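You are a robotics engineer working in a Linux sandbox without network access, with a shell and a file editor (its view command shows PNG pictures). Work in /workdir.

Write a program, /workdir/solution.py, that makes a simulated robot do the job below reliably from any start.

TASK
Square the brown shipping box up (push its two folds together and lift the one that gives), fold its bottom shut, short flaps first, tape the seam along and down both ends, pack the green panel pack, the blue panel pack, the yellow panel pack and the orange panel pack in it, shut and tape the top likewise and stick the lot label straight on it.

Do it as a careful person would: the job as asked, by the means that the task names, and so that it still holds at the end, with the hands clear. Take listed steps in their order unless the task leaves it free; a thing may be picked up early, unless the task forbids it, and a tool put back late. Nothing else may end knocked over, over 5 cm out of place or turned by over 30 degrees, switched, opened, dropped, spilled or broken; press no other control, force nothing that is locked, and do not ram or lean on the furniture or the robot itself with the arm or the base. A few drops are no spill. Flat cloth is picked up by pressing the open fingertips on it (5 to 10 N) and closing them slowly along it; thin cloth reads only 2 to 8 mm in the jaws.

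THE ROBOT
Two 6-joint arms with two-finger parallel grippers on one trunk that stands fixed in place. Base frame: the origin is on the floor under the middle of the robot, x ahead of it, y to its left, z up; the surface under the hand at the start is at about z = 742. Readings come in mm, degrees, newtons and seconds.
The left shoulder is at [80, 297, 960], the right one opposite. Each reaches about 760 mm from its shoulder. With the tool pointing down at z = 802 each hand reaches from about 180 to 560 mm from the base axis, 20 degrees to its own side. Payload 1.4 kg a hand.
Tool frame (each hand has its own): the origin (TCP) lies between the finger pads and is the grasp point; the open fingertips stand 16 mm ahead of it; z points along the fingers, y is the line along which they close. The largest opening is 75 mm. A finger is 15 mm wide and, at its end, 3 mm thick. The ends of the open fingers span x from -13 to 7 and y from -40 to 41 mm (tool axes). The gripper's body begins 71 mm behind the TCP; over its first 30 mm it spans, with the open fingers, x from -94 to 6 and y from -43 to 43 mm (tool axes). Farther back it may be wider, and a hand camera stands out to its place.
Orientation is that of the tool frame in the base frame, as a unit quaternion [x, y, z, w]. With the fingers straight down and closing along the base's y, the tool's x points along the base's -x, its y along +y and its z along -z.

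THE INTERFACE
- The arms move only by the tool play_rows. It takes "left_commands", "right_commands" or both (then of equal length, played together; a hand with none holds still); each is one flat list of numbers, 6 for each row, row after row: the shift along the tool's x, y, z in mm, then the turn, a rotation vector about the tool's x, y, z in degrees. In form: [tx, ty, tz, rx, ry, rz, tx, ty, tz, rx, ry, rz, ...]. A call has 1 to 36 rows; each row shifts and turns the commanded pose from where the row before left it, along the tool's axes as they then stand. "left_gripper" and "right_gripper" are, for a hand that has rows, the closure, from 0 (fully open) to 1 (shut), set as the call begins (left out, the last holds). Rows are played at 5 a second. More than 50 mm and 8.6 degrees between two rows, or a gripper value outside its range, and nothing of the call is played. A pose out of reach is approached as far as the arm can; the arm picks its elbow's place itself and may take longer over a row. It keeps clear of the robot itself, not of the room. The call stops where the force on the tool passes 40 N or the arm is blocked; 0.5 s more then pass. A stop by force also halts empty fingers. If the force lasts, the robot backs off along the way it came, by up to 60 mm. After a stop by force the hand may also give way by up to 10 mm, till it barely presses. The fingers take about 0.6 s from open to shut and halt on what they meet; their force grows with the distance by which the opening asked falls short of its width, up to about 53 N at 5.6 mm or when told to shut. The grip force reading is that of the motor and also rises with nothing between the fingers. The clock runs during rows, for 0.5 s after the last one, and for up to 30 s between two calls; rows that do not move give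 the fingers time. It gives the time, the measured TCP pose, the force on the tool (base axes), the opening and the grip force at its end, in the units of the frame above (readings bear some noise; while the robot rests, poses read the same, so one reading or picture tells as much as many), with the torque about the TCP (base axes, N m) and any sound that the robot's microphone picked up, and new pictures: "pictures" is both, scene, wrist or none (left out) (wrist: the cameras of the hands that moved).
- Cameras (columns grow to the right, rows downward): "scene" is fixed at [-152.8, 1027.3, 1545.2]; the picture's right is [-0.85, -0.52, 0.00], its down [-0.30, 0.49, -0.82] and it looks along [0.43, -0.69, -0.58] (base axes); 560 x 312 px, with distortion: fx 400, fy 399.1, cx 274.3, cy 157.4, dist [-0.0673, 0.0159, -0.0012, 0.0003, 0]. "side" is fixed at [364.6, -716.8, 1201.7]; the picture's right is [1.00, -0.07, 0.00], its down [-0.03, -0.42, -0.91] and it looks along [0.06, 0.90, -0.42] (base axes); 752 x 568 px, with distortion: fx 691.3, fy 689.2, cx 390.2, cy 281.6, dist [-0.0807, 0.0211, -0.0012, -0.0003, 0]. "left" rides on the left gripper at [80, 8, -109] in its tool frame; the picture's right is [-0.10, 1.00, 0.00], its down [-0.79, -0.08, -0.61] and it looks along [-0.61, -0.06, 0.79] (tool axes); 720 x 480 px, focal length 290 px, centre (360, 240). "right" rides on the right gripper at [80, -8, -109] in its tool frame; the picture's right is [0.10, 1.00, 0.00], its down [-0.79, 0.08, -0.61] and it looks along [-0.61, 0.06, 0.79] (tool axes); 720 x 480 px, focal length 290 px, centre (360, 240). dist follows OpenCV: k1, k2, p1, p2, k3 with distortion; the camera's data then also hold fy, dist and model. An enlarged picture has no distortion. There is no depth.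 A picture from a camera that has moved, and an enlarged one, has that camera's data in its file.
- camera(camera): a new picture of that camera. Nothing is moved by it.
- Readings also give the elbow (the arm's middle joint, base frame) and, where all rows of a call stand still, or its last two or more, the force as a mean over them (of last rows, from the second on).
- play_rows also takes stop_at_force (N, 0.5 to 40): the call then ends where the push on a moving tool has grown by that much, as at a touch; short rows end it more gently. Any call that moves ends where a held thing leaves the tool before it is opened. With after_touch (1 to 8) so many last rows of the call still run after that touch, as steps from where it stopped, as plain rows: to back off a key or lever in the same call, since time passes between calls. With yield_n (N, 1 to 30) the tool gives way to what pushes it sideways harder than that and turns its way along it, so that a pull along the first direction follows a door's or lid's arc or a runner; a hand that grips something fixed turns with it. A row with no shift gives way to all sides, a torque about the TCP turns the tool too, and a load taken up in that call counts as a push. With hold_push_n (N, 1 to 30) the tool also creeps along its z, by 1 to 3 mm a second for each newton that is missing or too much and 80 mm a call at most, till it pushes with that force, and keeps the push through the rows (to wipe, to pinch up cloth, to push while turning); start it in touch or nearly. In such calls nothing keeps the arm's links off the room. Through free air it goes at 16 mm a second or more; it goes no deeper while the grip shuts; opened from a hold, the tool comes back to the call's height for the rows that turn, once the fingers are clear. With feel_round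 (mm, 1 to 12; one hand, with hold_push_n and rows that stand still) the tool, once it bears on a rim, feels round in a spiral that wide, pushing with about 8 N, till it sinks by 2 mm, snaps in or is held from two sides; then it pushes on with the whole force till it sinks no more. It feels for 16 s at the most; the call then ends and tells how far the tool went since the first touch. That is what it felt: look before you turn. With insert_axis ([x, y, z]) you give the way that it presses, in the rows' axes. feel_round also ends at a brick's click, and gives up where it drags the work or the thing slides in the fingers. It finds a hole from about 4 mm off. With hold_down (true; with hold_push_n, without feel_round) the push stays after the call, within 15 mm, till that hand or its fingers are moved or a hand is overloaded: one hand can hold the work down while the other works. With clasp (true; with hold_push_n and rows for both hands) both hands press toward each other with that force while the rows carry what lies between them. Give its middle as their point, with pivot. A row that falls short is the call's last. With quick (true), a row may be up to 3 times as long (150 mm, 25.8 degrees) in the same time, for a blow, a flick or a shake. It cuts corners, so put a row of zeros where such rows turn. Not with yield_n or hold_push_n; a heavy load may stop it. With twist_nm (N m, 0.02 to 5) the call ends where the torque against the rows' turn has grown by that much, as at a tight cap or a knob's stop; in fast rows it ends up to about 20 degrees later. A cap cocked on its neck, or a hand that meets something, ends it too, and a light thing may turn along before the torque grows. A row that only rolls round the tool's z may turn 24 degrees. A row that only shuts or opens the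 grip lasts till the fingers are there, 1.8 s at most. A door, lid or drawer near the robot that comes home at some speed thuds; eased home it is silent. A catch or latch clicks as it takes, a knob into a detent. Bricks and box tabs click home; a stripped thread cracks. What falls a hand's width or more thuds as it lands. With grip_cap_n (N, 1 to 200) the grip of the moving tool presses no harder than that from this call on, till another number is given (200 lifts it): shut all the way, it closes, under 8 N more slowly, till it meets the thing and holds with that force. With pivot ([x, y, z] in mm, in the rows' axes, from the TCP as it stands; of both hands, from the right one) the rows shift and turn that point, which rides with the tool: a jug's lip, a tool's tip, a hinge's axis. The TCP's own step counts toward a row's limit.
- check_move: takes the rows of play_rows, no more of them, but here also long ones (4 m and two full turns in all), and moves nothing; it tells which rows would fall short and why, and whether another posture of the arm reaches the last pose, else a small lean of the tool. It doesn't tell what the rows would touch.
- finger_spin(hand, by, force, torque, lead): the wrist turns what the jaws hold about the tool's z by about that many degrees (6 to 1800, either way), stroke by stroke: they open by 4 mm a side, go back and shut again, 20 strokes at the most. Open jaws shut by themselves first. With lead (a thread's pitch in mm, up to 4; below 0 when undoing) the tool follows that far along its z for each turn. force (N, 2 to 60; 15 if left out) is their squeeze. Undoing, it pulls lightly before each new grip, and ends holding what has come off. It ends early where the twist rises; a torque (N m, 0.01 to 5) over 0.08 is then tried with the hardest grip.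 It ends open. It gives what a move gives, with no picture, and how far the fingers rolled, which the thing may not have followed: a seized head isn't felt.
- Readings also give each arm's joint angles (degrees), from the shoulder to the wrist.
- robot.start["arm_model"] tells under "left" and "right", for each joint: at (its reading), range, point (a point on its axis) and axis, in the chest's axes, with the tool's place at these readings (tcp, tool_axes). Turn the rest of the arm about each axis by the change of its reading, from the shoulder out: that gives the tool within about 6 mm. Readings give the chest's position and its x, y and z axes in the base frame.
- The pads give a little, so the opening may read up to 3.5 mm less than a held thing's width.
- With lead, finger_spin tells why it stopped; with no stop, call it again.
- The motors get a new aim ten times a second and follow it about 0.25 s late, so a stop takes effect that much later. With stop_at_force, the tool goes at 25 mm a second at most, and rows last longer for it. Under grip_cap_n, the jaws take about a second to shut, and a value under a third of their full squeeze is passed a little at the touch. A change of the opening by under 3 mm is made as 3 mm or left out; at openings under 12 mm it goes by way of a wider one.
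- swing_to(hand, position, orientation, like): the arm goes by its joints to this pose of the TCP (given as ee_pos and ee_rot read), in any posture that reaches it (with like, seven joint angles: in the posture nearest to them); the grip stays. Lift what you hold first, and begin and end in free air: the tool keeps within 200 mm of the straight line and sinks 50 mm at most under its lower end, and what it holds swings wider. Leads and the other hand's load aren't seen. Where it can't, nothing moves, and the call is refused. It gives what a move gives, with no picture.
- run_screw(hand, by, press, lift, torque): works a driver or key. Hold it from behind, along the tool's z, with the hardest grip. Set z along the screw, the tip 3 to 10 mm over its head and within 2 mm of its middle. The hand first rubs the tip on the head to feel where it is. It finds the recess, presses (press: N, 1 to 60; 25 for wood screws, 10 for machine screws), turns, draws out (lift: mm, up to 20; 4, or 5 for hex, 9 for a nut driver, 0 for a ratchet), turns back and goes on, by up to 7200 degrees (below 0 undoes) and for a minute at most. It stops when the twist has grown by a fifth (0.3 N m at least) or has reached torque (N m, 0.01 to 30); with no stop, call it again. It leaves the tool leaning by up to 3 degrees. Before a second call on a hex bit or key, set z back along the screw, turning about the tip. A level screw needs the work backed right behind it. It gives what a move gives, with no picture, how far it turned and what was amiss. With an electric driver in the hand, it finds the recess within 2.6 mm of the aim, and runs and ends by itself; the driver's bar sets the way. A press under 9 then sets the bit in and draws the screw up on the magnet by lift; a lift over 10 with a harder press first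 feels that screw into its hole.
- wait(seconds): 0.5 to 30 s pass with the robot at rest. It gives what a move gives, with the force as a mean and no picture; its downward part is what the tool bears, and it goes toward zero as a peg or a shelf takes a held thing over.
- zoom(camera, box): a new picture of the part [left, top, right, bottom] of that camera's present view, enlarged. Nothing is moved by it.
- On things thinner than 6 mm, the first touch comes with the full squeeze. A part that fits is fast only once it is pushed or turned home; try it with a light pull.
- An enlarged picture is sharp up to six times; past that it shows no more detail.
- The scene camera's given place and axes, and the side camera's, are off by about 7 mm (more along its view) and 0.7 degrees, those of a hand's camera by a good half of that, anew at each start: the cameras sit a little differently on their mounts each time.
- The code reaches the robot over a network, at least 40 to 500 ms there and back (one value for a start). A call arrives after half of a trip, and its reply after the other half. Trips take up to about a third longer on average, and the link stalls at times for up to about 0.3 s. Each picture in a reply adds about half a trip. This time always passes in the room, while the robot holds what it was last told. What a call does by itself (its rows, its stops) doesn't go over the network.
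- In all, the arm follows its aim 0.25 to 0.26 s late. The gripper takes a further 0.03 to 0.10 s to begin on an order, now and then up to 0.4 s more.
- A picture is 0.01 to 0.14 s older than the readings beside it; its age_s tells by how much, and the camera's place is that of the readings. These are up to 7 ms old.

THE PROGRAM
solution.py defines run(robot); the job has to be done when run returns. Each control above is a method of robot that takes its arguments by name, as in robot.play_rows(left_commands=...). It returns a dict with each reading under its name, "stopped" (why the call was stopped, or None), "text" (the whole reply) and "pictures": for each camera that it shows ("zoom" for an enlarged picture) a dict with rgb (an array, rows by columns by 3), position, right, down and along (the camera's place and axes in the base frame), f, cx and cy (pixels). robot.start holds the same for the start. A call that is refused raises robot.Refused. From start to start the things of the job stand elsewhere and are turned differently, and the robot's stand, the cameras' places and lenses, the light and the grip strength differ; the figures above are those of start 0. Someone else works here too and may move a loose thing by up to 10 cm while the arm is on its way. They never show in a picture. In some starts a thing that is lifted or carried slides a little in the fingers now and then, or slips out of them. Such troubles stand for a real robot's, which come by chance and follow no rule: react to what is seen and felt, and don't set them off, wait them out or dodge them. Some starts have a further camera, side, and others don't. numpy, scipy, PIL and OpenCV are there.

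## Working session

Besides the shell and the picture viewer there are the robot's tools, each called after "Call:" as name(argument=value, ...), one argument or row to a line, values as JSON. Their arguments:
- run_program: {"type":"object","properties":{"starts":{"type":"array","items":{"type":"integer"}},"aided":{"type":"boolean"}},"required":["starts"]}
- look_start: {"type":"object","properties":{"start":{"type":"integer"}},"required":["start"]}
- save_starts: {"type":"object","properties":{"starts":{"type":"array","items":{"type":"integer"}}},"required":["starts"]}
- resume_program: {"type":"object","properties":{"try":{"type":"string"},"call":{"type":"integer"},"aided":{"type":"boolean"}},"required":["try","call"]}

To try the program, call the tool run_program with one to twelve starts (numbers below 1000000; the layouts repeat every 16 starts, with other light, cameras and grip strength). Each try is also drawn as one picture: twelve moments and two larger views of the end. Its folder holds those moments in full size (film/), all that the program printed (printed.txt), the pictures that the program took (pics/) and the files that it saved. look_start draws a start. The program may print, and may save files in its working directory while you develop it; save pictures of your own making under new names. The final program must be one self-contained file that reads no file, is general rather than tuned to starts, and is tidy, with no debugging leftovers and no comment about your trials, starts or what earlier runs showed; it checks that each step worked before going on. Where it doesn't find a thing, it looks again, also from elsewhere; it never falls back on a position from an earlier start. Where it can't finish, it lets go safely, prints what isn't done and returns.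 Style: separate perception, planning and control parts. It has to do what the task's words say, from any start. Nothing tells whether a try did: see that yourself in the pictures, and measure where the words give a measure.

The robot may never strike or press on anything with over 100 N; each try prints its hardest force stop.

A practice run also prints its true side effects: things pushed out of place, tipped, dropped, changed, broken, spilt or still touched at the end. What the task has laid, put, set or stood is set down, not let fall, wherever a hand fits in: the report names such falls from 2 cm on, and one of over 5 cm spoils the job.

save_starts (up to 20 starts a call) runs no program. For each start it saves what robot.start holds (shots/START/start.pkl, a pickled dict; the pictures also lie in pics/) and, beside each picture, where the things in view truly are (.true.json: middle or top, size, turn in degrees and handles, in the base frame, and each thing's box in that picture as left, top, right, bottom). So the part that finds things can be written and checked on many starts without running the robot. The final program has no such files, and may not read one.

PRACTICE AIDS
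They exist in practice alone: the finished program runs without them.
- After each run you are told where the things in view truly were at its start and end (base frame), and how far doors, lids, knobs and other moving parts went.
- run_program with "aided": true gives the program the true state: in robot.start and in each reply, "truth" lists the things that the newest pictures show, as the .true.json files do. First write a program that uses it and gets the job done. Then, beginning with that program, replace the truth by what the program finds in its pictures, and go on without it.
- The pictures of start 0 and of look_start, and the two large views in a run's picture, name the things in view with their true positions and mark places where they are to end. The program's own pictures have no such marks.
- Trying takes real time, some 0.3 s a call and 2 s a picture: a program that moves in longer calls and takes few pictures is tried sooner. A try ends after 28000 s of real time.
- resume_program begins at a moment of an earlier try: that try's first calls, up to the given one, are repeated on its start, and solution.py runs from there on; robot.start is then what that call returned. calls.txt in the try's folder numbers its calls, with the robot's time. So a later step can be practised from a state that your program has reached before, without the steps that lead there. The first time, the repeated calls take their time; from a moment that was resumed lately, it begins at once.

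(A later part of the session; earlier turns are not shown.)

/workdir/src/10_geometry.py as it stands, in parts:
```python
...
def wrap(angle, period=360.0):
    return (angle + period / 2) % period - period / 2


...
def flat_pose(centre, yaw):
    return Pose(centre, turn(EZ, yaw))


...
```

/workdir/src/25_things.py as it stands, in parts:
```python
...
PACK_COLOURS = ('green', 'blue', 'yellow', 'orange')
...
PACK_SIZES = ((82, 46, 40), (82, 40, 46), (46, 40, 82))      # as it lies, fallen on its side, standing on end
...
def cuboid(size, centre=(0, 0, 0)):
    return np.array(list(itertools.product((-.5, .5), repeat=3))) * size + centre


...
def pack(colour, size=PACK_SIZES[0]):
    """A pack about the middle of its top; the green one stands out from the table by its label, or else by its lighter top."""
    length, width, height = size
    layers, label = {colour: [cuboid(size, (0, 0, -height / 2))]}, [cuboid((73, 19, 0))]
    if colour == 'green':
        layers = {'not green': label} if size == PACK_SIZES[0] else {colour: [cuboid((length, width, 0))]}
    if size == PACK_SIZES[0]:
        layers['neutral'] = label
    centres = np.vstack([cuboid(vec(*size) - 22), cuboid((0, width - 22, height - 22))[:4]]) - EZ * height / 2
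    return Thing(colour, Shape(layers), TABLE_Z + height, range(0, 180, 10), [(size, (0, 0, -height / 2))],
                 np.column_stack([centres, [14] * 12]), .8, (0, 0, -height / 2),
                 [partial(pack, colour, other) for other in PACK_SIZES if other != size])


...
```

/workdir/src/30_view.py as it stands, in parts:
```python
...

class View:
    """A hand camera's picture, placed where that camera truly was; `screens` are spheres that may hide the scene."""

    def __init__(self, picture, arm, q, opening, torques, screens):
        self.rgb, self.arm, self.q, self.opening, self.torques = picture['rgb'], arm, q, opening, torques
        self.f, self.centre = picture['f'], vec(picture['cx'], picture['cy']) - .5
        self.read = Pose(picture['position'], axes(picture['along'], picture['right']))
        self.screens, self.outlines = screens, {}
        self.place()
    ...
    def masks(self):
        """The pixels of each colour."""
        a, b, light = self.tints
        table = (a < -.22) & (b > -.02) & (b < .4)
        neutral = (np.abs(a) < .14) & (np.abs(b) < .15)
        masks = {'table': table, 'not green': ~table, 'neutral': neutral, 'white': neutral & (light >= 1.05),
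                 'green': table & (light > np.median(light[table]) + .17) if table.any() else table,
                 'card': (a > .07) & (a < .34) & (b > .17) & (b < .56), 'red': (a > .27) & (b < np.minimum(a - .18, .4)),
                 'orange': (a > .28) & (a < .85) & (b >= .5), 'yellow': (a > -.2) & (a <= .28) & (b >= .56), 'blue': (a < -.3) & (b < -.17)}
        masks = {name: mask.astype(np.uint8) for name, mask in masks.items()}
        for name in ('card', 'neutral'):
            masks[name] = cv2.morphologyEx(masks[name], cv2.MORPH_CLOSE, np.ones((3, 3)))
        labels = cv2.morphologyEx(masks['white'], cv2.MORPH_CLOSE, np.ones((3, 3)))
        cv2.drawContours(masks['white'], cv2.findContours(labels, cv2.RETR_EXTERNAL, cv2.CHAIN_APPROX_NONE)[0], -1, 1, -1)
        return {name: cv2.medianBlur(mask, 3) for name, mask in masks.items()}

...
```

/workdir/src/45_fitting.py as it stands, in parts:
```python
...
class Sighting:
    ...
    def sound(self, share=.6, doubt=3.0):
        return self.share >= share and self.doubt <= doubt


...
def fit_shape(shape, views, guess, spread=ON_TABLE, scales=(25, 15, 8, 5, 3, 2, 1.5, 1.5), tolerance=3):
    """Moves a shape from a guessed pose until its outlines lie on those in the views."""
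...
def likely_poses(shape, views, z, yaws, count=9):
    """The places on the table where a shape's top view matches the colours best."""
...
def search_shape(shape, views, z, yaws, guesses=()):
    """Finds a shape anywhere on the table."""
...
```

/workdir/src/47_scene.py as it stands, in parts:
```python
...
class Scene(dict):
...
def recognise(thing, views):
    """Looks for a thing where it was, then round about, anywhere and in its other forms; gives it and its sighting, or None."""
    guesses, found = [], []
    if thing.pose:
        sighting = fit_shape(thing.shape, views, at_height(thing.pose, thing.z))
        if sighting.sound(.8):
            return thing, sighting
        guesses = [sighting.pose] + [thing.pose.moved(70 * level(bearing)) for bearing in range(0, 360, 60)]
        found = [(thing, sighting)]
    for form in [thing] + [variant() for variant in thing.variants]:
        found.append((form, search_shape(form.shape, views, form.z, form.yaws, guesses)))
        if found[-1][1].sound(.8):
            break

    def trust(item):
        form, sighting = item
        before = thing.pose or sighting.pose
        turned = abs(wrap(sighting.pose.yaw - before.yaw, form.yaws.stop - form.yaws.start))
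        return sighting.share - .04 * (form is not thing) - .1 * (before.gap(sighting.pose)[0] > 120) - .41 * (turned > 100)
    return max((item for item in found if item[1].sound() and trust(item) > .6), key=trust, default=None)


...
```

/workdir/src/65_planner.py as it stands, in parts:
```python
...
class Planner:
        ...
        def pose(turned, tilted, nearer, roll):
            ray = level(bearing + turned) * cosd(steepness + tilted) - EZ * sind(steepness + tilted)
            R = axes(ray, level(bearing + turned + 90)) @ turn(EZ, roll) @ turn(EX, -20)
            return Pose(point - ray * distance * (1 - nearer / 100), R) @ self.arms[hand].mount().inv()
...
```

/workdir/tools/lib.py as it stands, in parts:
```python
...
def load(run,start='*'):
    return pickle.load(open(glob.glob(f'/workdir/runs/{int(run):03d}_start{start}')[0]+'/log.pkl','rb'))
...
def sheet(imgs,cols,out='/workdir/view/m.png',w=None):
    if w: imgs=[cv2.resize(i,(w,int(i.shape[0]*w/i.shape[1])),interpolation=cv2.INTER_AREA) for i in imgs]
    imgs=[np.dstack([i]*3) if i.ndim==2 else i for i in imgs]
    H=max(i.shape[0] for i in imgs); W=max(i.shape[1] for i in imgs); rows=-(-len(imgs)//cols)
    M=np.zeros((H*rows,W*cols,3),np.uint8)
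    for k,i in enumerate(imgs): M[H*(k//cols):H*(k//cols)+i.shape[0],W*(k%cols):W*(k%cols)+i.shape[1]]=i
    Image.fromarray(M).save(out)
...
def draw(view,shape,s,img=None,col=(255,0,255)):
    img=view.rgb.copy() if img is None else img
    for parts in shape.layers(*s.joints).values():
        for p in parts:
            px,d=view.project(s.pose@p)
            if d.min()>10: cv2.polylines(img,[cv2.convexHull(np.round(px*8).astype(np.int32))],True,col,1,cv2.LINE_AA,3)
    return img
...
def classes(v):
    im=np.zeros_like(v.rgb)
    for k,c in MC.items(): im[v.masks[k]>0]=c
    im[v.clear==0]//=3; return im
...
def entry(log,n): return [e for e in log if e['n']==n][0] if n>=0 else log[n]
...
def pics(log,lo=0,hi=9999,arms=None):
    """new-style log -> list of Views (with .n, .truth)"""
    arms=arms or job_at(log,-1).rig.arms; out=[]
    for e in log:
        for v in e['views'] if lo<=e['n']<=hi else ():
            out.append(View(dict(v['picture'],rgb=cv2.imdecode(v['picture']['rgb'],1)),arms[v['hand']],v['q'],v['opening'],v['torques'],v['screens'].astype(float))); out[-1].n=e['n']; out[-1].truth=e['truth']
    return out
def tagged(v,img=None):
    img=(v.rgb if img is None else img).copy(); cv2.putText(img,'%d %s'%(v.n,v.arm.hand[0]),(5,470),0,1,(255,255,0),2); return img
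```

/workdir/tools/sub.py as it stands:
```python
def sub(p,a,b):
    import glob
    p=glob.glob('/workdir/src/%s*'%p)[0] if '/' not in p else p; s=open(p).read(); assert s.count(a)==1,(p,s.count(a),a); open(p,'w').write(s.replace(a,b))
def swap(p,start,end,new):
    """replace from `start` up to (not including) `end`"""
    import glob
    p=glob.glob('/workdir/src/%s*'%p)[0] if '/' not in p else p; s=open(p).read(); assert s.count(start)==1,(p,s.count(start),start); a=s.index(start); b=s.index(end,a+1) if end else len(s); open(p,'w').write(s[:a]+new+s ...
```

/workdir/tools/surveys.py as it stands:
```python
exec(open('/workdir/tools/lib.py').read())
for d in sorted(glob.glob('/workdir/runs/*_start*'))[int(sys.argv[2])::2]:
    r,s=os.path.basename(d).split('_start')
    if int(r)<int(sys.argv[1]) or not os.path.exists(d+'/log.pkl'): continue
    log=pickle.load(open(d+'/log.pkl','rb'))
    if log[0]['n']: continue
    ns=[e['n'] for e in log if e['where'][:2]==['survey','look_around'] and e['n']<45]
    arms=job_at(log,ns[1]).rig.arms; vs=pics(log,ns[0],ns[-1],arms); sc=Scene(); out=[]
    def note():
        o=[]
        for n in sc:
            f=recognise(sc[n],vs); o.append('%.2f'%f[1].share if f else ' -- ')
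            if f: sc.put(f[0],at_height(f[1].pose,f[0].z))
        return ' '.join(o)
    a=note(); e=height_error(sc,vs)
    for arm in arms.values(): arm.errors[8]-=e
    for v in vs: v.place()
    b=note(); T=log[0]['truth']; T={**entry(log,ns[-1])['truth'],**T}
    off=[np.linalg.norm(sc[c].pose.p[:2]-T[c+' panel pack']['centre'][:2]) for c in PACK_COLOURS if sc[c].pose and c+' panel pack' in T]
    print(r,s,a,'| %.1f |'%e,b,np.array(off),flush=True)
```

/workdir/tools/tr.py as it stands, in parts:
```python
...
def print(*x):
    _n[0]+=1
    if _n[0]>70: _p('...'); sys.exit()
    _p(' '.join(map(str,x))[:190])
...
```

View /workdir/view/m.png

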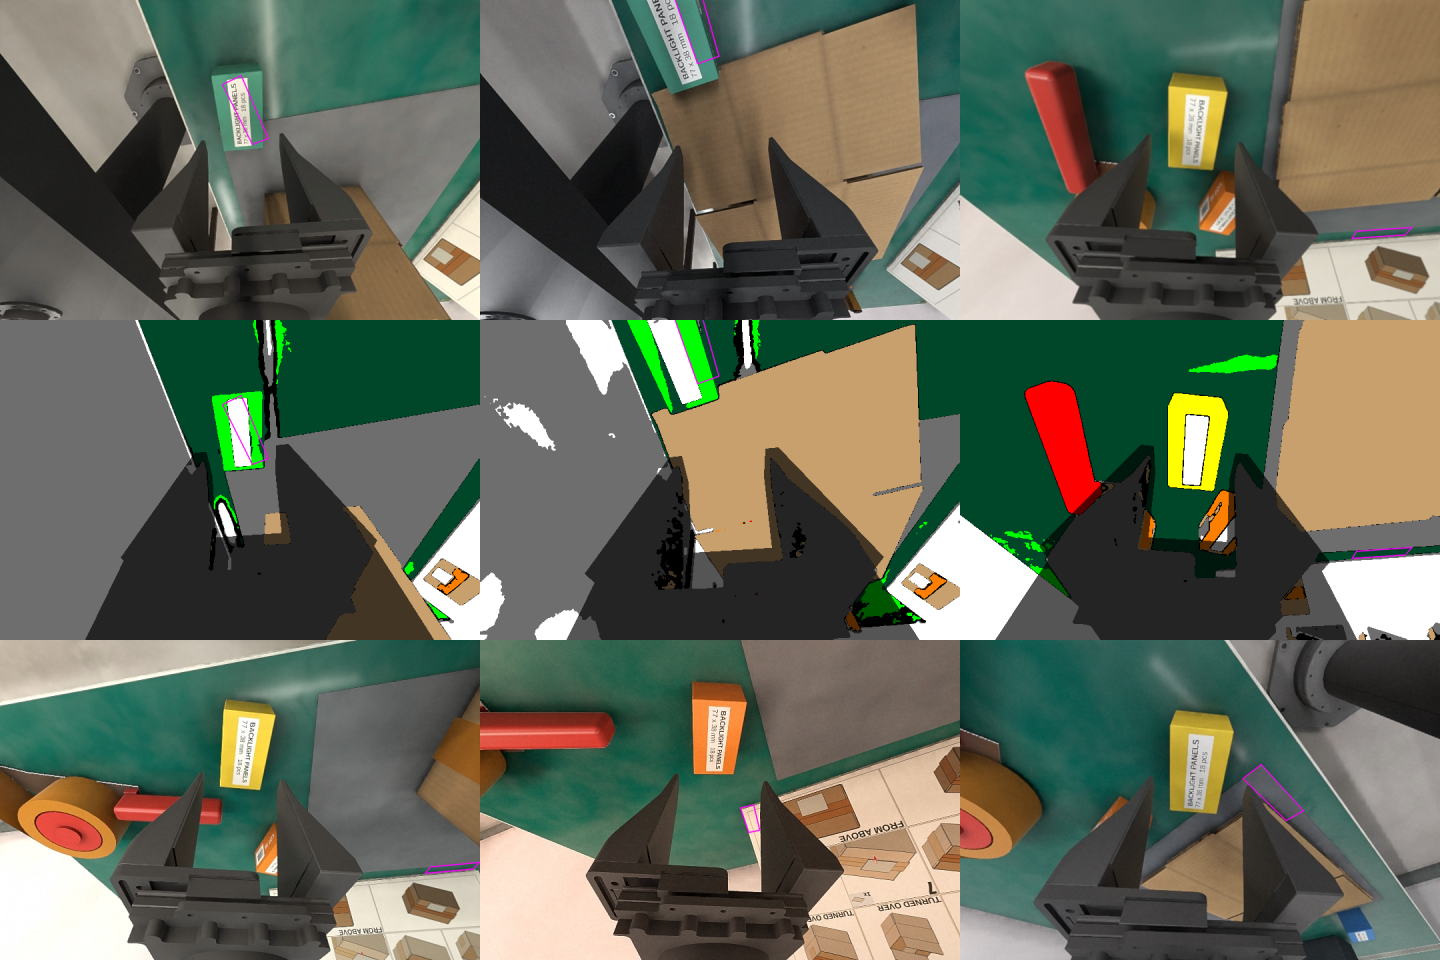

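```bash
cd /workdir && cat > /tmp/e.py <<'E'
exec(open('/workdir/tools/sub.py').read())
sub('30',"'not green': ~table, 'neutral': neutral, 'white': neutral & (light >= 1.05),\n","'neutral': neutral, 'white': neutral & (light >= 1.05),\n                 'label on green': islands(~table * self.clear, neutral),\n")
sub('30','''class View:''','''def islands(mask, filling):
    """The small separate pieces of a mask that are mostly made up of another mask."""
    _, pieces, sizes, _ = cv2.connectedComponentsWithStats(mask, connectivity=4)
    areas = sizes[:, cv2.CC_STAT_AREA]
    return mask * ((areas < 12000) & (np.bincount(pieces.ravel(), filling.ravel()) > .6 * areas))[pieces]


class View:''')
swap('25','    layers, label = {colour','    centres = ','''    body, label = [cuboid(size, (0, 0, -height / 2))], [cuboid((73, 19, 0))]
    if size == PACK_SIZES[0]:
        layers = {'label on green': label} if colour == 'green' else {colour: body, 'neutral': label}
    else:
        layers = {colour: [cuboid((length, width, 0))] if colour == 'green' else body}
''')
E
python3 /tmp/e.py; cat > tools/packtest.py <<'E'
exec(open('/workdir/tools/lib.py').read())
V=pickle.load(open('/tmp/packviews.pkl','rb'))
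res={c:[] for c in PACK_COLOURS}; fp=[]
for k,v in enumerate(V):
    if v.t['tilt']>5: continue
    th=pack(v.colour); T=flat_pose((*v.t['centre'][:2],th.z),v.t['yaw']); s=fit_shape(th.shape,[v],T@flat_pose((4,-4,0),4))
    res[v.colour].append((s.share,s.doubt,abs(wrap(s.pose.yaw-T.yaw)),s.length))
    if not s.sound(.8): print(v.tag,v.colour,'%.2f %.1f'%(s.share,s.doubt),s.pose.p-T.p)
    if v.colour in('yellow','orange'):
        g=pack('green'); s=search_shape(g.shape,[v],g.z,g.yaws)
        if s.doubt<4: fp.append((round(s.share,2),round(s.doubt,1),round(s.length),v.tag))
    v.outlines={}; v.__dict__.pop('masks'); v.__dict__.pop('tints')
np.set_printoptions(precision=2)
r=res['green']; print(len(r),np.percentile(r,(0,5,50,95,100),axis=0).T)
print([tuple(map(str,f)) for f in sorted(fp)[::-1][:10]],len(fp))
E
time python3 tools/packtest.py; sed -i "s/    arms=job_at(log,ns\[1\])/    if len(ns)<2: continue\n    arms=job_at(log,ns[1])/" tools/surveys.py; (OMP_NUM_THREADS=1 python3 tools/surveys.py 72 0 > /tmp/s0.txt & OMP_NUM_THREADS=1 python3 tools/surveys.py 72 1 > /tmp/s1.txt; wait); cat /tmp/s0.txt /tmp/s1.txt | sed 's/ [0-9. -]*| \(.*\)|/ /' | cut -c1-100
```

```text
068_42:245 green 0.52 6.3 [ 9.8 18.9 -0. ]
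075_89:90 green 1.00 3.6 [-2.7  3.9  0.1]
083_99:333 green 0.00 60.0 [ 1.  -5.6  0. ]
60 [[  0.     1.     1.     1.     1.  ]
 [  1.39   1.41   1.42   2.91  60.  ]
 [  0.01   0.03   0.3    0.74   4.  ]
 [  0.   113.97 173.06 176.42 177.64]]
[('1.0', '3.1', '60', '073_94:443'), ('0.89', '3.5', '64', '070_58:76'), ('0.82', '2.4', '79', '072_71:461'), ('0.8', '3.9', '71', '083_98:407'), ('0.8', '3.6', '65', '083_106:44'), ('0.8', '3.3', '65', '075_90:163'), ('0.79', '3.7', '60', '083_98:377'), ('0.79', '2.8', '79', '075_82:62'), ('0.77', '3.1', '60', '068_46:338'), ('0.72', '2.4', '80', '083_98:68')] 18
072  0.83 0.92 1.00 1.00 0.97 0.97 0.79 [1.  2.  0.8 1.9]
072  0.85 0.84 1.00 1.00 0.97 0.93 0.82 [6.5 6.  7.5 8.3]
073  0.80 0.94 1.00 1.00 0.96 0.94 0.89 [3.9 3.  2.4 3.2]
073  0.86 0.93 0.96 1.00 0.98 0.96 0.90 [0.2 1.9 3.2 0.9]
073  0.85 0.88 0.83 1.00 0.91 0.81 0.85 [5.4 5.3 7.  8.6]
075  0.91 0.86 0.94 1.00 0.89 0.98 0.90 [1.4 1.2 3.2 2.2]
075  0.76 0.88 1.00 1.00 1.00 0.98 0.82 [2.3 2.2 0.7 0.7]
075  0.90 0.86 0.97 1.00 0.97 0.98 0.93 [4.  3.2 2.5 1.8]
075  0.85 0.92 1.00 1.00 0.95 0.88 0.91 [1.5 2.1 1.1 1.5]
083  0.83 0.91 1.00 1.00 0.95 0.96 0.82 [3.6 3.1 2.5 2.8]
083  0.84 0.94 1.00 1.00 0.96 0.97 0.99 [2.6 1.4 2.7 3. ]
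083  0.88 0.92 1.00 1.00 0.92 0.92 0.90 [1.9 2.  1.  0.9]
083  0.84 0.90 0.97 1.00 0.99 0.91 0.83 [6.  6.1 7.3 8.6]
083  0.91 0.94 0.96 0.92 0.97 0.96 0.76 [7.8 7.7 4.  4.4]
083  0.86 0.95 0.99 1.00 0.99 0.88 0.90 [3.5 2.6 3.7 7. ]
072  0.91 0.95 0.89 0.95 0.93 0.96 0.81 [6.6 5.9 4.6 4.3]
072  0.83 0.88 1.00  --  0.97 0.98 0.80 [0.8 1.2 2. ]
073  0.86 0.96 0.99 1.00 0.97 0.92 0.97 [3.4 2.1 4.4 6.5]
073  0.88 0.93 1.00 1.00 0.98 0.99 0.99 [2.6 2.9 1.9 2.3]
073  0.92 0.94 0.93 0.79 0.96 0.95 0.83 [7.7 7.1 4.2 4.9]
075  0.88 0.90 0.99 0.81 0.83 0.97 0.96 [5.5 3.1 1.5 2.3]
075  0.85 0.88 0.92 1.00 0.97 0.98 0.91 [1.9 1.9 3.5 4.7]
075  0.77 0.84 0.99 0.97 0.73 0.85 0.91 [ 4.4 15.   3.5  1.5]
075  0.86 0.92 1.00 0.85 0.99 0.99 0.93 [2.6 2.5 3.  3.2]
083  0.77 0.95 0.99 1.00 0.99 0.97 0.82 [2.2 2.3 2.5 2.2]
083  0.83 0.90 1.00 1.00 0.95 0.98 0.80 [1.3 1.  1.2 3.3]
083  0.74 0.82 0.97 0.99 0.76 0.85 0.86 [4.4 5.3 2.5 1.1]
083  0.87 0.94 1.00 0.95 0.99 0.99 0.93 [3.1 2.7 3.4 3.4]
083  0.83 0.89 0.96 1.00 0.99 0.97 0.90 [0.5 2.  1.8 1.6]
083  0.87 0.93 0.98 0.80 0.83 0.96 0.95 [8.3 3.1 1.  2.9]
real	0m18.485s
user	0m17.752s
sys	0m1.300s
```

```bash
cd /workdir && cat > /tmp/a.py <<'E'
exec(open('/workdir/tools/lib.py').read())
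log=load(72,78)
ns=[e['n'] for e in log if e['where'][:2]==['survey','look_around'] and e['n']<45]
vs=pics(log,ns[0],ns[-1]); g=pack('green'); t=entry(log,ns[-1])['truth']['green panel pack']; print(t['centre'],t['yaw'])
s=fit_shape(g.shape,vs,flat_pose((*t['centre'][:2],g.z),t['yaw'])); print(s.pose.p,s.share,s.doubt,s.length)
print([p.p[:2] for p in likely_poses(g.shape,vs,g.z,g.yaws)])
s2=search_shape(g.shape,vs,g.z,g.yaws); print(s2.pose.p,s2.share,s2.doubt,s2.length)
vs=[v for v in vs if v.arm.hand=='left']
sheet([draw(v,g.shape,s) for v in vs]+[v.masks['label on green']*255 for v in vs],4,w=480)
E
python3 /tmp/a.py
```

```text
[441.0, 373.0, 760.0] -5.0
[443.4 366.9 777.4] 1.0000000000000002 0.8366183129050675 815.3778956199739
[array([440., 364.]), array([412., 368.]), array([468., 364.]), array([ 720., -568.]), array([664., 348.]), array([672., 296.]), array([456., 336.]), array([ 692., -548.]), array([644., -12.])]
[443.4 367.  777.4] 0.9999999999999996 0.8365134993336959 815.357086866915
```

View /workdir/view/m.png

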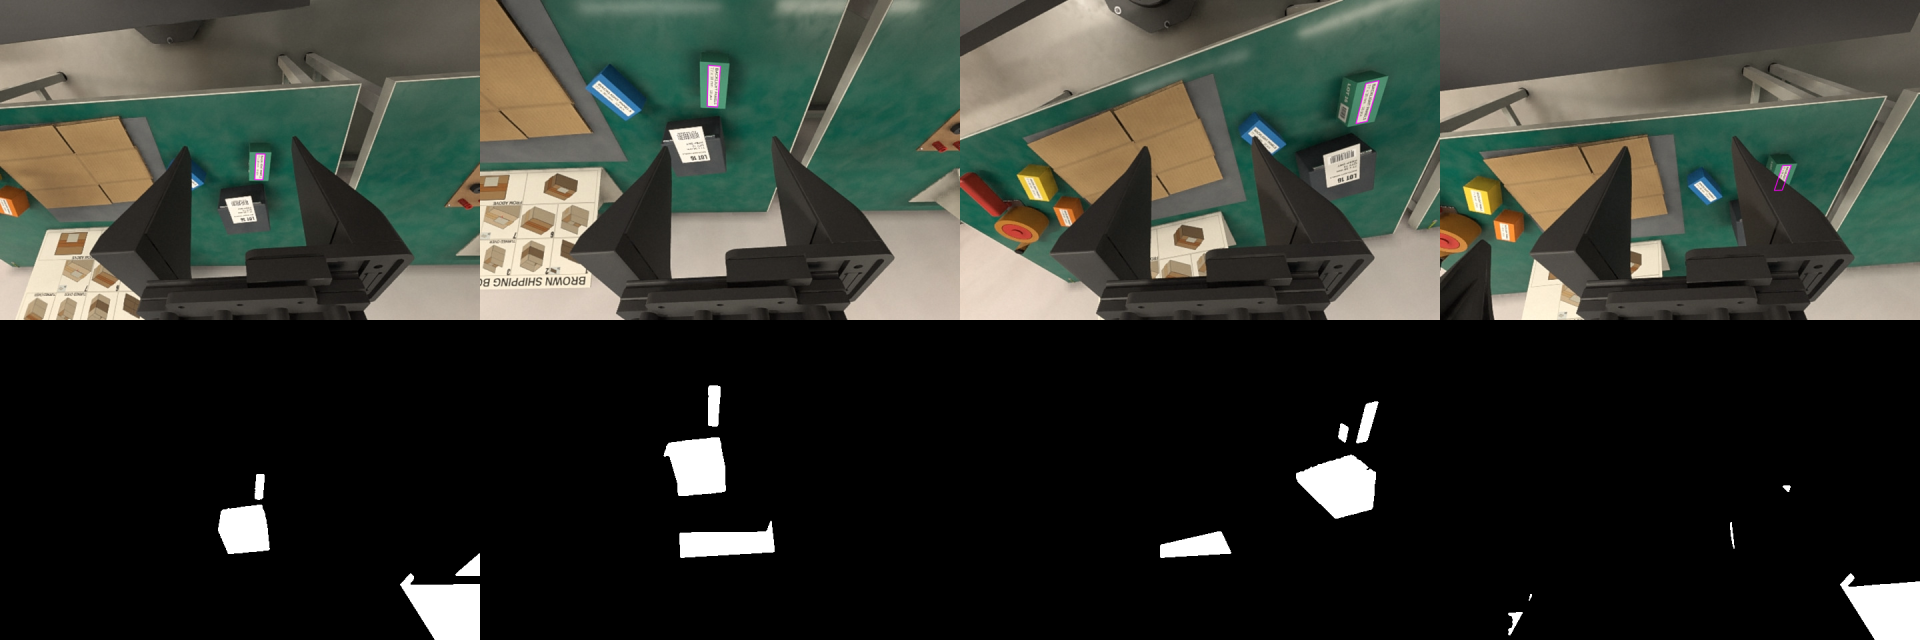

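```bash
cd /workdir && grep -- " -- " /tmp/s0.txt /tmp/s1.txt; S=$(grep -h -- " -- .*\[" /tmp/s1.txt | head -1 | cut -d' ' -f2); sed -i "s/load(72,78)/load(72,$S)/" /tmp/a.py; python3 /tmp/a.py
```

```text
/tmp/s1.txt:072 75 0.82 0.89 0.98  --  0.96 0.97 0.81 | -4.1 | 0.83 0.88 1.00  --  0.97 0.98 0.80 [0.8 1.2 2. ]
/tmp/s1.txt:075 90 0.73 0.85 0.97 1.00 0.76 0.85  --  | -2.5 | 0.77 0.84 0.99 0.97 0.73 0.85 0.91 [ 4.4 15.   3.5  1.5]
[588.0, 227.0, 761.0] 160.0
[588.5 228.7 779.6] 0.5635871465350706 1.501704185909011 249.0956066511108
[array([592., 228.]), array([768., 628.]), array([740., 616.]), array([796., 632.]), array([564., 236.]), array([428., 412.]), array([428., 372.]), array([624., 276.]), array([620., 216.])]
[588.7 228.8 779.4] 0.5636365677962011 1.5278027103065452 249.08517097817682
```

View /workdir/view/m.png

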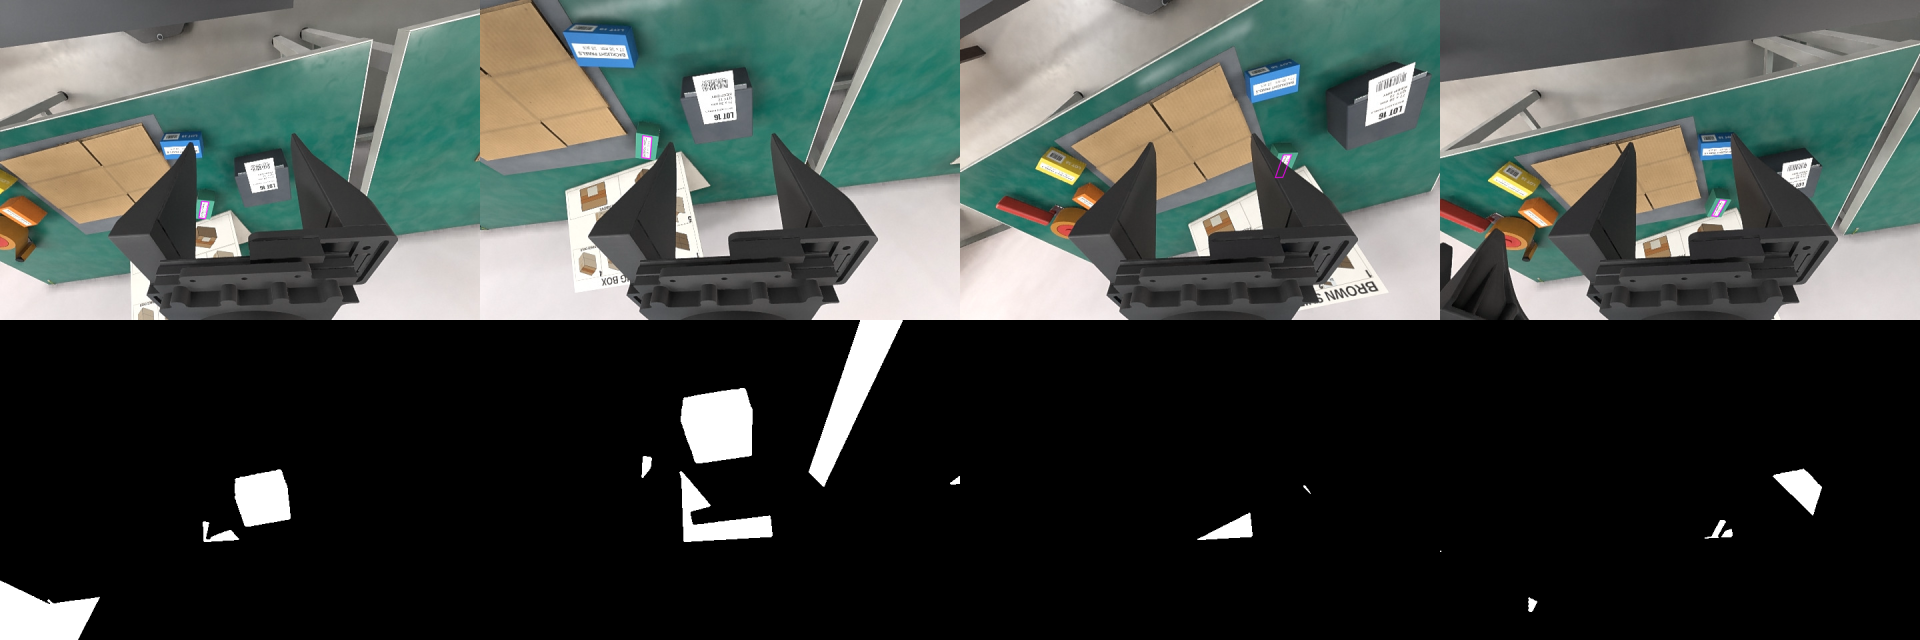

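```bash
cd /workdir && cat > /tmp/e.py <<'E'
exec(open('/workdir/tools/sub.py').read())
sub('30',"islands(~table * self.clear, neutral)","strips(~table, neutral)")
swap('30','def islands(','class View:','''def strips(mask, filling):
    """The narrow pieces of a mask that are mostly made up of another mask."""
    narrow = cv2.morphologyEx(mask.astype(np.uint8), cv2.MORPH_TOPHAT, np.ones((55, 55)))
    narrow = cv2.morphologyEx(narrow, cv2.MORPH_OPEN, np.ones((3, 3)))
    pieces = cv2.connectedComponents(narrow, connectivity=4)[1]
    return narrow * (np.bincount(pieces.ravel(), filling.ravel()) > .6 * np.bincount(pieces.ravel()))[pieces]


''')
sub('45',"return self.share >= share and self.doubt <= doubt","return self.share >= share and self.doubt <= doubt and self.length > 100")
sub('47',"""    return max((item for item in found if item[1].sound() and trust(item) > .6), key=trust, default=None)""",
"""    found = [(form, sighting) for form, sighting in found if sighting.sound() and (form is thing or sighting.length > 340)]
    return max((item for item in found if trust(item) > .6), key=trust, default=None)""")
E
python3 /tmp/e.py; python3 tools/packtest.py;  (OMP_NUM_THREADS=1 python3 tools/surveys.py 68 0 > /tmp/s0.txt & OMP_NUM_THREADS=1 python3 tools/surveys.py 68 1 > /tmp/s1.txt; wait); cat /tmp/s0.txt /tmp/s1.txt | awk '{printf "%s_%s:%s/%s ",$1,$2,$6,$16}'; grep -- " -- " /tmp/s?.txt
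```

```text
068_42:245 green 0.45 8.9 [ 9.8 19.5 -0. ]
075_89:90 green 1.00 3.6 [-2.7  3.9  0.1]
083_99:333 green 0.00 60.0 [ 1.  -5.6  0. ]
60 [[  0.     1.     1.     1.     1.  ]
 [  1.39   1.41   1.42   2.92  60.  ]
 [  0.01   0.03   0.31   0.74   4.  ]
 [  0.   113.99 173.06 176.42 177.64]]
[('1.0', '3.9', '69', '073_69:331'), ('1.0', '3.7', '69', '068_46:338'), ('1.0', '3.2', '60', '073_94:443'), ('1.0', '3.2', '54', '083_111:370'), ('1.0', '3.1', '79', '068_44:72'), ('1.0', '3.0', '75', '083_108:94'), ('1.0', '2.9', '58', '073_79:321'), ('1.0', '2.8', '81', '075_92:393'), ('1.0', '2.8', '70', '072_75:397'), ('1.0', '2.7', '80', '083_108:74')] 38
068_41:1.00/1.00 068_43:0.77/0.98 068_46:1.00/1.00 070_57:1.00/1.00 070_59:0.74/0.94 072_71:1.00/1.00 072_78:1.00/1.00 073_69:1.00/1.00 073_79:1.00/1.00 073_94:0.99/0.99 075_81:1.00/1.00 075_84:1.00/1.00 075_89:1.00/1.00 075_92:1.00/1.00 083_101:1.00/1.00 083_104:1.00/1.00 083_108:1.00/1.00 083_110:1.00/1.00 083_96:0.89/0.92 083_99:1.00/1.00 068_42:1.00/0.91 068_44:1.00/1.00 070_58:1.00/0.98 070_62:1.00/1.00 072_64:0.80/0.95 072_75:0.98/1.00 073_67:1.00/1.00 073_72:1.00/1.00 073_80:0.79/0.79 075_82:0.85/0.85 075_86:1.00/1.00 075_90:1.00/0.97 075_93:0.85/0.85 083_100:1.00/1.00 083_103:1.00/1.00 083_106:1.00/0.97 083_109:0.97/0.95 083_111:1.00/1.00 083_98:0.87/0.87 /tmp/s1.txt:075 90 0.73 0.85 0.97 1.00 0.76 0.85  --  | -2.5 | 0.77 0.84 0.99 0.97 0.73 0.85 0.91 [ 4.4 15.   3.5  1.5]
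```

```bash
cd /workdir && python3 tools/tr.py 083 106 385 408 -t blue,box -a -h| cut -c1-190; python3 tools/tr.py 083 106 125 170 | cut -c1-150; cat > /tmp/a.py <<'E'
exec(open('/workdir/tools/lib.py').read())
L=load(83,106); V=pics(L,380,406)
sheet([tagged(v) for v in V[-3:]]+[classes(v) for v in V[-3:]],3,w=480)
E
python3 /tmp/a.py
```

```text
385 850s take>check_load>look L  l[588,238,781] F[-1,-1,0] w45.2 blue(573,242,762)y83 t3 mid(427,-16,794)y-94 t90 w87 B93/96/90/90 T-1/0/0/1
386 850s take_pack>take>check_load    
       load True [-4.5  0.1 -3.8]
387 853s pack>take_pack>take L  l[585,240,832] F[0,1,-2] w45.2 blue(568,243,812)y83 t3 mid(427,-16,794)y-94 t90 w87 B93/96/90/90 T-1/0/0/1
       need look at the work 20.0
388 856s face>go>travel R  r[370,-105,1017] F[-3,-1,-2] w74.7 blue(568,243,813)y83 t3 mid(427,-16,794)y-94 t90 w87 B93/96/90/90 T-1/0/0/1
389 856s see_box>watch_box>look R  r[370,-105,1017] F[-1,-1,-1] w74.7 
390 856s pack>see_box>watch_box    
       see box [423.3 -13.9 843.2] -94.5 [-1.3 -7.  -3.7  7.1 -1.3] share 0.99 doubt 1.48
391 858s way_in>check_load>look L  l[585,239,834] F[0,0,-2] w45.2 
392 858s pack>way_in>check_load    
       load True [-4.4  0.2 -3.8] | need reach into the box 20.0
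393 862s pack>go>travel R  r[243,-357,1019] F[2,0,2] w74.7 
394 867s pack>go>travel L  l[398,-18,989] F[0,0,0] w45.2 blue(406,-4,963)y83 t18 mid(427,-16,794)y-94 t90 w87 B93/96/90/90 T-1/0/0/1
395 868s way_in>check_load>look L  l[398,-18,989] F[0,0,-1] w45.2 
396 868s pack>way_in>check_load    
       load True [-1.   0.3 -4.1] | need reach into the box 20.0
397 872s pack L  l[392,-25,832] F[-3,2,-2] w45.2 blue(394,-5,815)y86 t8 mid(427,-16,794)y-94 t90 w87 B93/96/90/90 T-1/0/0/1
398 874s pack>settle L  l[391,-26,830] F[-4,5,-1] w45.2 blue(393,-6,812)y86 t8 mid(427,-16,794)y-94 t90 w87 B93/96/90/90 T-1/0/0/0
399 875s pack L  l[393,-27,803] F[1,0,-1] w45.2 blue(394,-8,785)y85 t7 mid(427,-16,794)y-94 t90 w87 B93/96/90/90 T-1/0/0/0
400 877s pack L  l[393,-27,794] F[0,0,0] w45.2 blue(395,-8,776)y85 t7 mid(427,-16,794)y-94 t90 w87 B92/96/90/90 T-1/0/0/0
401 878s pack>release>shift L  l[393,-27,792] F[-1,1,0] w45.2 blue(395,-8,776)y85 t7 mid(427,-16,794)y-94 t90 w87 B92/95/90/90 T-1/0/0/0
402 879s pack>release>grip L  l[393,-27,792] F[1,-1,0] w54.3 blue(392,-9,768)y87 t3 mid(425,-16,794)y-95 t90 w87 B91/95/90/90 T-1/0/0/0
403 883s pack L  l[396,-22,983] F[-3,2,-2] w54.3 blue(390,-9,768)y87 t3 mid(424,-16,794)y-95 t90 w87 B91/95/90/90 T-1/0/0/-0
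404 884s pack>look L  l[395,-22,984] F[-1,1,0] w54.3 
405 884s pack    
       PRINT Trying again: the blue panel pack is not seen in the box.
406 887s recover LR  l[392,-13,1035] F[-1,1,-1] w54.3 r[243,-356,1019] F[0,-1,0] w74.7 
407 890s find>look_around>travel L  l[244,360,1021] F[2,-1,2] w75.0 
408 891s find>look_around>look L  l[243,360,1021] F[0,0,1] w75.0 
125 297s stand_up>see_box>watch_box    mid(422,-16,868)y-90 t90 w85 B-0/-0/0/0 T-0/-0/0/0
       see box [419.3 -23.5 917.9] -88.8 [ 0.5 -1.1 -2.1  3.9 -0.3] share 0.92 doubt 1.04 | STEP 3 fold the bottom shut
129 301s box_on_spot>see_box>watch_box    
       see box [418.8 -22.3 918.5] -89.1 [ 1.5 -1.   4.2 14.3  0.9] share 0.89 doubt 1.19
133 310s fold_bottom>confirm_box    
       conf [419.5 -17.8 918.6] -87.3 [ 0.3 -1.2 -3.9  2.8 -1.2] share 1.0 doubt 0.77
134 318s fold_bottom>crease LR   mid(422,-18,868)y-90 t90 w87 B169/169/-2/-1 T-0/-0/0/0
135 324s fold_bottom>crease LR   mid(422,-19,868)y-90 t90 w87 B100/101/-2/-1 T-0/-0/0/0
139 330s fold_bottom>see_box>watch_box    
       see box [418.6 -22.1 918.4] -90.1 [ 1.7 85.  85.  13.3 -2.4] share 0.89 doubt 1.01
140 334s fold_long>go>travel L   mid(422,-19,868)y-90 t90 w87 B100/101/-2/-1 T-0/-0/0/1
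142 339s fold_bottom>fold_long LR   mid(422,-18,868)y-90 t90 w87 B100/100/2/-1 T-0/-0/0/1
143 341s fold_bottom>fold_long LR   mid(376,-20,868)y-89 t88 w87 B92/93/-0/2 T-0/-0/0/0
       ov left 34.42 | ov right 30.87
144 344s fold_bottom>fold_long LR   mid(380,-20,867)y-89 t89 w87 B92/93/-0/1 T-0/-0/2/0
       PRINT Trying again: the long flaps are blocked.
149 351s box_on_spot>see_box>watch_box    
       see box [378.  -20.7 916.9] -88.7 [ 2.  85.  85.  -0.3 -0.1] share 0.9 doubt 0.69 | need slide the box back 20.0
155 366s move_box>perform>confirm_box    
       conf [378.8 -22.3 921.4] -89.1 [ 3.2 85.  85.  -0.5 -3.4] share 1.0 doubt 0.62
156 373s slide_box_back>move_box>perform LR   mid(426,-16,868)y-92 t90 w89 B92/93/-0/1 T-0/-0/-1/1
162 385s slide_box_back>see_box>watch_box    
       see box [423.1 -18.5 917.2] -92.4 [ 1.6 85.  85.  15.9 -2.9] share 0.87 doubt 0.99
166 394s fold_bottom>confirm_box    
       conf [424.7 -18.7 917.4] -92.0 [ 2.1 85.  85.   1.2 -2.9] share 0.98 doubt 0.76
167 402s fold_bottom>crease LR   mid(428,-16,868)y-92 t90 w89 B170/170/-0/1 T-0/-0/-1/1
168 407s fold_bottom>crease LR   mid(428,-16,868)y-92 t90 w89 B98/98/-0/1 T-0/-0/-1/1
```

View /workdir/view/m.png

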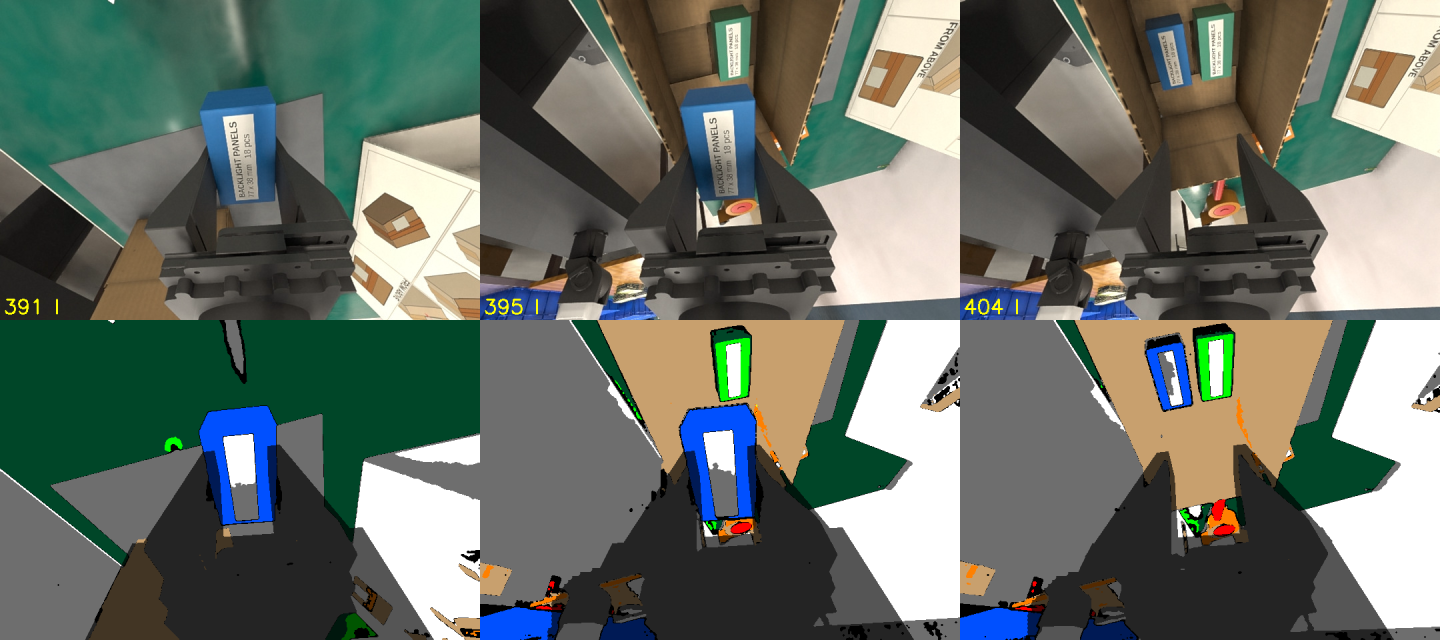

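```bash
cd /workdir && cat > tools/slips.py <<'E'
exec(open('/workdir/tools/lib.py').read())
for d in sorted(glob.glob('/workdir/runs/*_start*')):
    run,st=os.path.basename(d).split('_start')
    if int(run)<int(sys.argv[1]) or not os.path.exists(d+'/log.pkl'): continue
    L=load(run,st)
    for k,e in enumerate(L):
        if 'left the tool' in (e.get('stopped') or '') and e['what']=='play_rows':
            h='left' if 'left hand' in e['stopped'] else 'right'
            print(run,st,e['n'],'>'.join(e['where']),e['stopped'][8:18],e['args'].get(h+'_commands'),np.round(L[k-1][h+'_ee_pos']),np.round(e[h+'_ee_pos']),e.get('heard',''))
E
python3 tools/slips.py 64 | cut -c1-170; python3 tools/tr.py 083 109 574 588 -a -h -t label| cut -c1-230; python3 - <<'E'
import pickle
for s,n in((109,581),(109,582),(96,547),(99,381)):
    L=pickle.load(open(f'/workdir/runs/083_start{s}/log.pkl','rb')); e=L[n]; print(s,n,e['where'],[(k,v) for k,v in e.items() if 'reach' in k],e['left_joint angles'],e['right_joint angles'])
E
```

```text
067 33 50 square>make_room>move_pack>take_pack>take in row 7 ( 7 [ 399. -228.  779.] [ 399. -227.  833.] 
067 33 119 square>make_room>move_pack>take_pack>take in row 7 ( 7 [ 390. -222.  778.] [ 394. -221.  836.] 
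067 38 50 square>make_room>move_pack>take_pack>take in row 7 ( 7 [369. 192. 774.] [366. 192. 830.] 
067 38 51 square>make_room>back_off in row 1 ( 7 [366. 192. 830.] [365. 192. 830.] 
070 58 82 square>lay_sleeve_out>make_room>move_pack>take_pack>take in row 7 ( 7 [ 380. -226.  771.] [ 380. -223.  826.] 
072 71 159 stand_up>move_box>make_room>move_pack>take_pack>take in row 7 ( 7 [314. 170. 772.] [313. 170. 828.] 
073 69 370 pack>go>travel in row 10  28 [ 354. -387.  829.] [ 457. -243.  940.] thud
073 94 337 pack>take_pack>take in row 7 ( 7 [419. 408. 777.] [418. 405. 832.] 
075 89 255 tape>turn_gun>set_down>go>travel in row 11  19 [ 383. -379.  821.] [ 371. -376.  831.] 
075 92 168 tape>turn_gun>take in row 8 ( 8 [ 426. -458.  768.] [ 431. -458.  828.] 
081 84 134 stand_up>move_box>make_room>move_pack>take_pack>take in row 4 ( 7 [383. 132. 777.] [382. 128. 802.] 
083 100 126 stand_up>move_box>make_room>move_pack>take_pack>take in row 4 ( 7 [307. 126. 777.] [302. 129. 797.] 
083 110 79 square>lay_sleeve_out>make_room>move_pack>take_pack>take in row 4 ( 7 [ 347. -403.  760.] [ 340. -400.  780.] 
083 110 436 pack>take_pack>take in row 7 ( 7 [ 343. -371.  772.] [ 338. -369.  827.] 
083 110 599 tape>lay_tape>go>travel in row 28  30 [ 396. -513.  907.] [ 561. -188. 1063.] rip, snap, thud
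083 111 584 recover in row 6 ( 7 [ 350. -457.  821.] [ 356. -466.  860.] 
083 96 351 pack>go>travel in row 6 ( 26 [ 318. -212.  829.] [ 365. -209.  892.] 
083 96 396 pack>go>travel in row 7 ( 25 [ 340. -212.  826.] [ 389. -212.  906.] 
574 1122s label>square_label    label(358,-50,890)y-138 t42 label(436,340,777)y-69 t0
575 1123s label>square_label L  l[332,-23,914] F[0,1,-1] w0.4 label(358,-49,890)y-138 t42 label(436,340,777)y-69 t0
576 1127s label>press_label_on L  l[320,-12,858] F[0,1,2] w0.4 label(352,-44,856)y-138 t1 label(436,340,777)y-69 t0
       need press the label on 20.0
577 1129s press_label_on>go>travel R  r[368,-76,885] F[-4,-1,0] w0.0 label(352,-44,855)y-138 t0 label(436,340,777)y-69 t0
578 1131s label>press_label_on R  r[368,-76,864] F[0,1,7] w0.0 label(352,-45,855)y-138 t0 label(436,340,777)y-69 t0
579 1133s label>press_label_on>grip L  l[322,-13,860] F[0,0,1] w8.4 label(352,-44,855)y-138 t0 label(436,340,777)y-69 t0
580 1134s label>press_label_on L  l[311,-7,858] F[1,1,0] w8.4 label(350,-43,851)y-138 t0 label(436,340,777)y-69 t0
581 1135s label>press_label_on L  l[292,4,858] F[1,-1,0] w8.4 label(350,-43,847)y-138 t0 label(436,340,777)y-69 t0 left hand out of reach, approached as far as the arm can:row 3 (row 3: the 
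       PRINT Trying again: a move was out of reach.
582 1137s recover LR  l[291,5,858] F[1,-1,0] w8.4 r[366,-79,869] F[-2,-1,-2] w0.0  left hand out of reach, approached as far as the arm can:row 4 (row 4: the arm would meet the robot's body;
       PRINT Trying again: a move was out of reach.
583 1140s recover LR  l[264,21,889] F[1,-2,0] w8.4 r[366,-80,877] F[-4,-2,0] w0.0 
       need look at the work 20.0
584 1141s go>travel>resync    
585 1145s face>go>travel L  l[318,89,984] F[-1,0,-1] w8.4 
586 1146s go>travel>grip L  l[318,89,984] F[-1,1,-1] w75.2 
       need look at the work 20.0
587 1149s face>go>travel R  r[315,-108,940] F[-1,0,1] w75.2 
       PRINT Trying again: something holds the right arm back.
588 1152s recover LR  l[311,102,1029] F[-2,-1,-1] w75.2 r[300,-112,947] F[0,0,-1] w75.2 
       need look at the work 20.0
109 581 ['label', 'press_label_on'] [('left hand out of reach, approached as far as the arm can', "row 3 (row 3: the arm would meet the robot's body; short by 9.0 mm and 0.0 degrees)")] [72.1, 17.2, 0.0, 146.1, -31.0, 125.3, -69.7] [33.2, 30.9, 0.0, 91.0, 62.6, 69.2, -95.7]
109 582 ['recover'] [('left hand out of reach, approached as far as the arm can', "row 4 (row 4: the arm would meet the robot's body; short by 8.0 mm and 0.0 degrees)")] [72.2, 16.9, 0.0, 146.3, -30.5, 125.3, -69.6] [33.0, 30.4, 0.0, 90.4, 64.3, 69.0, -95.6]
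96 547 ['tape', 'turn_box', 'perform', 'go', 'travel'] [('left hand out of reach, approached as far as the arm can', "row 6 (row 6: the arm can't take that pose from this posture; short by 23.0 mm and 4.0 degrees)")] [17.7, 67.0, 0.0, 17.1, 83.7, 65.1, -0.5] [31.9, 2.4, 0.0, 96.8, 55.7, 76.7, -18.3]
99 381 ['pack', 'take_pack', 'take', 'go', 'travel'] [('left hand out of reach, approached as far as the arm can', "row 20 (row 20: the arm can't take that pose from this posture; short by 6.0 mm and 4.0 degrees)")] [20.1, 66.8, 0.0, 16.0, 82.8, 90.1, 72.9] [39.6, -5.8, 0.0, 100.8, 86.5, 89.4, 39.5]
```

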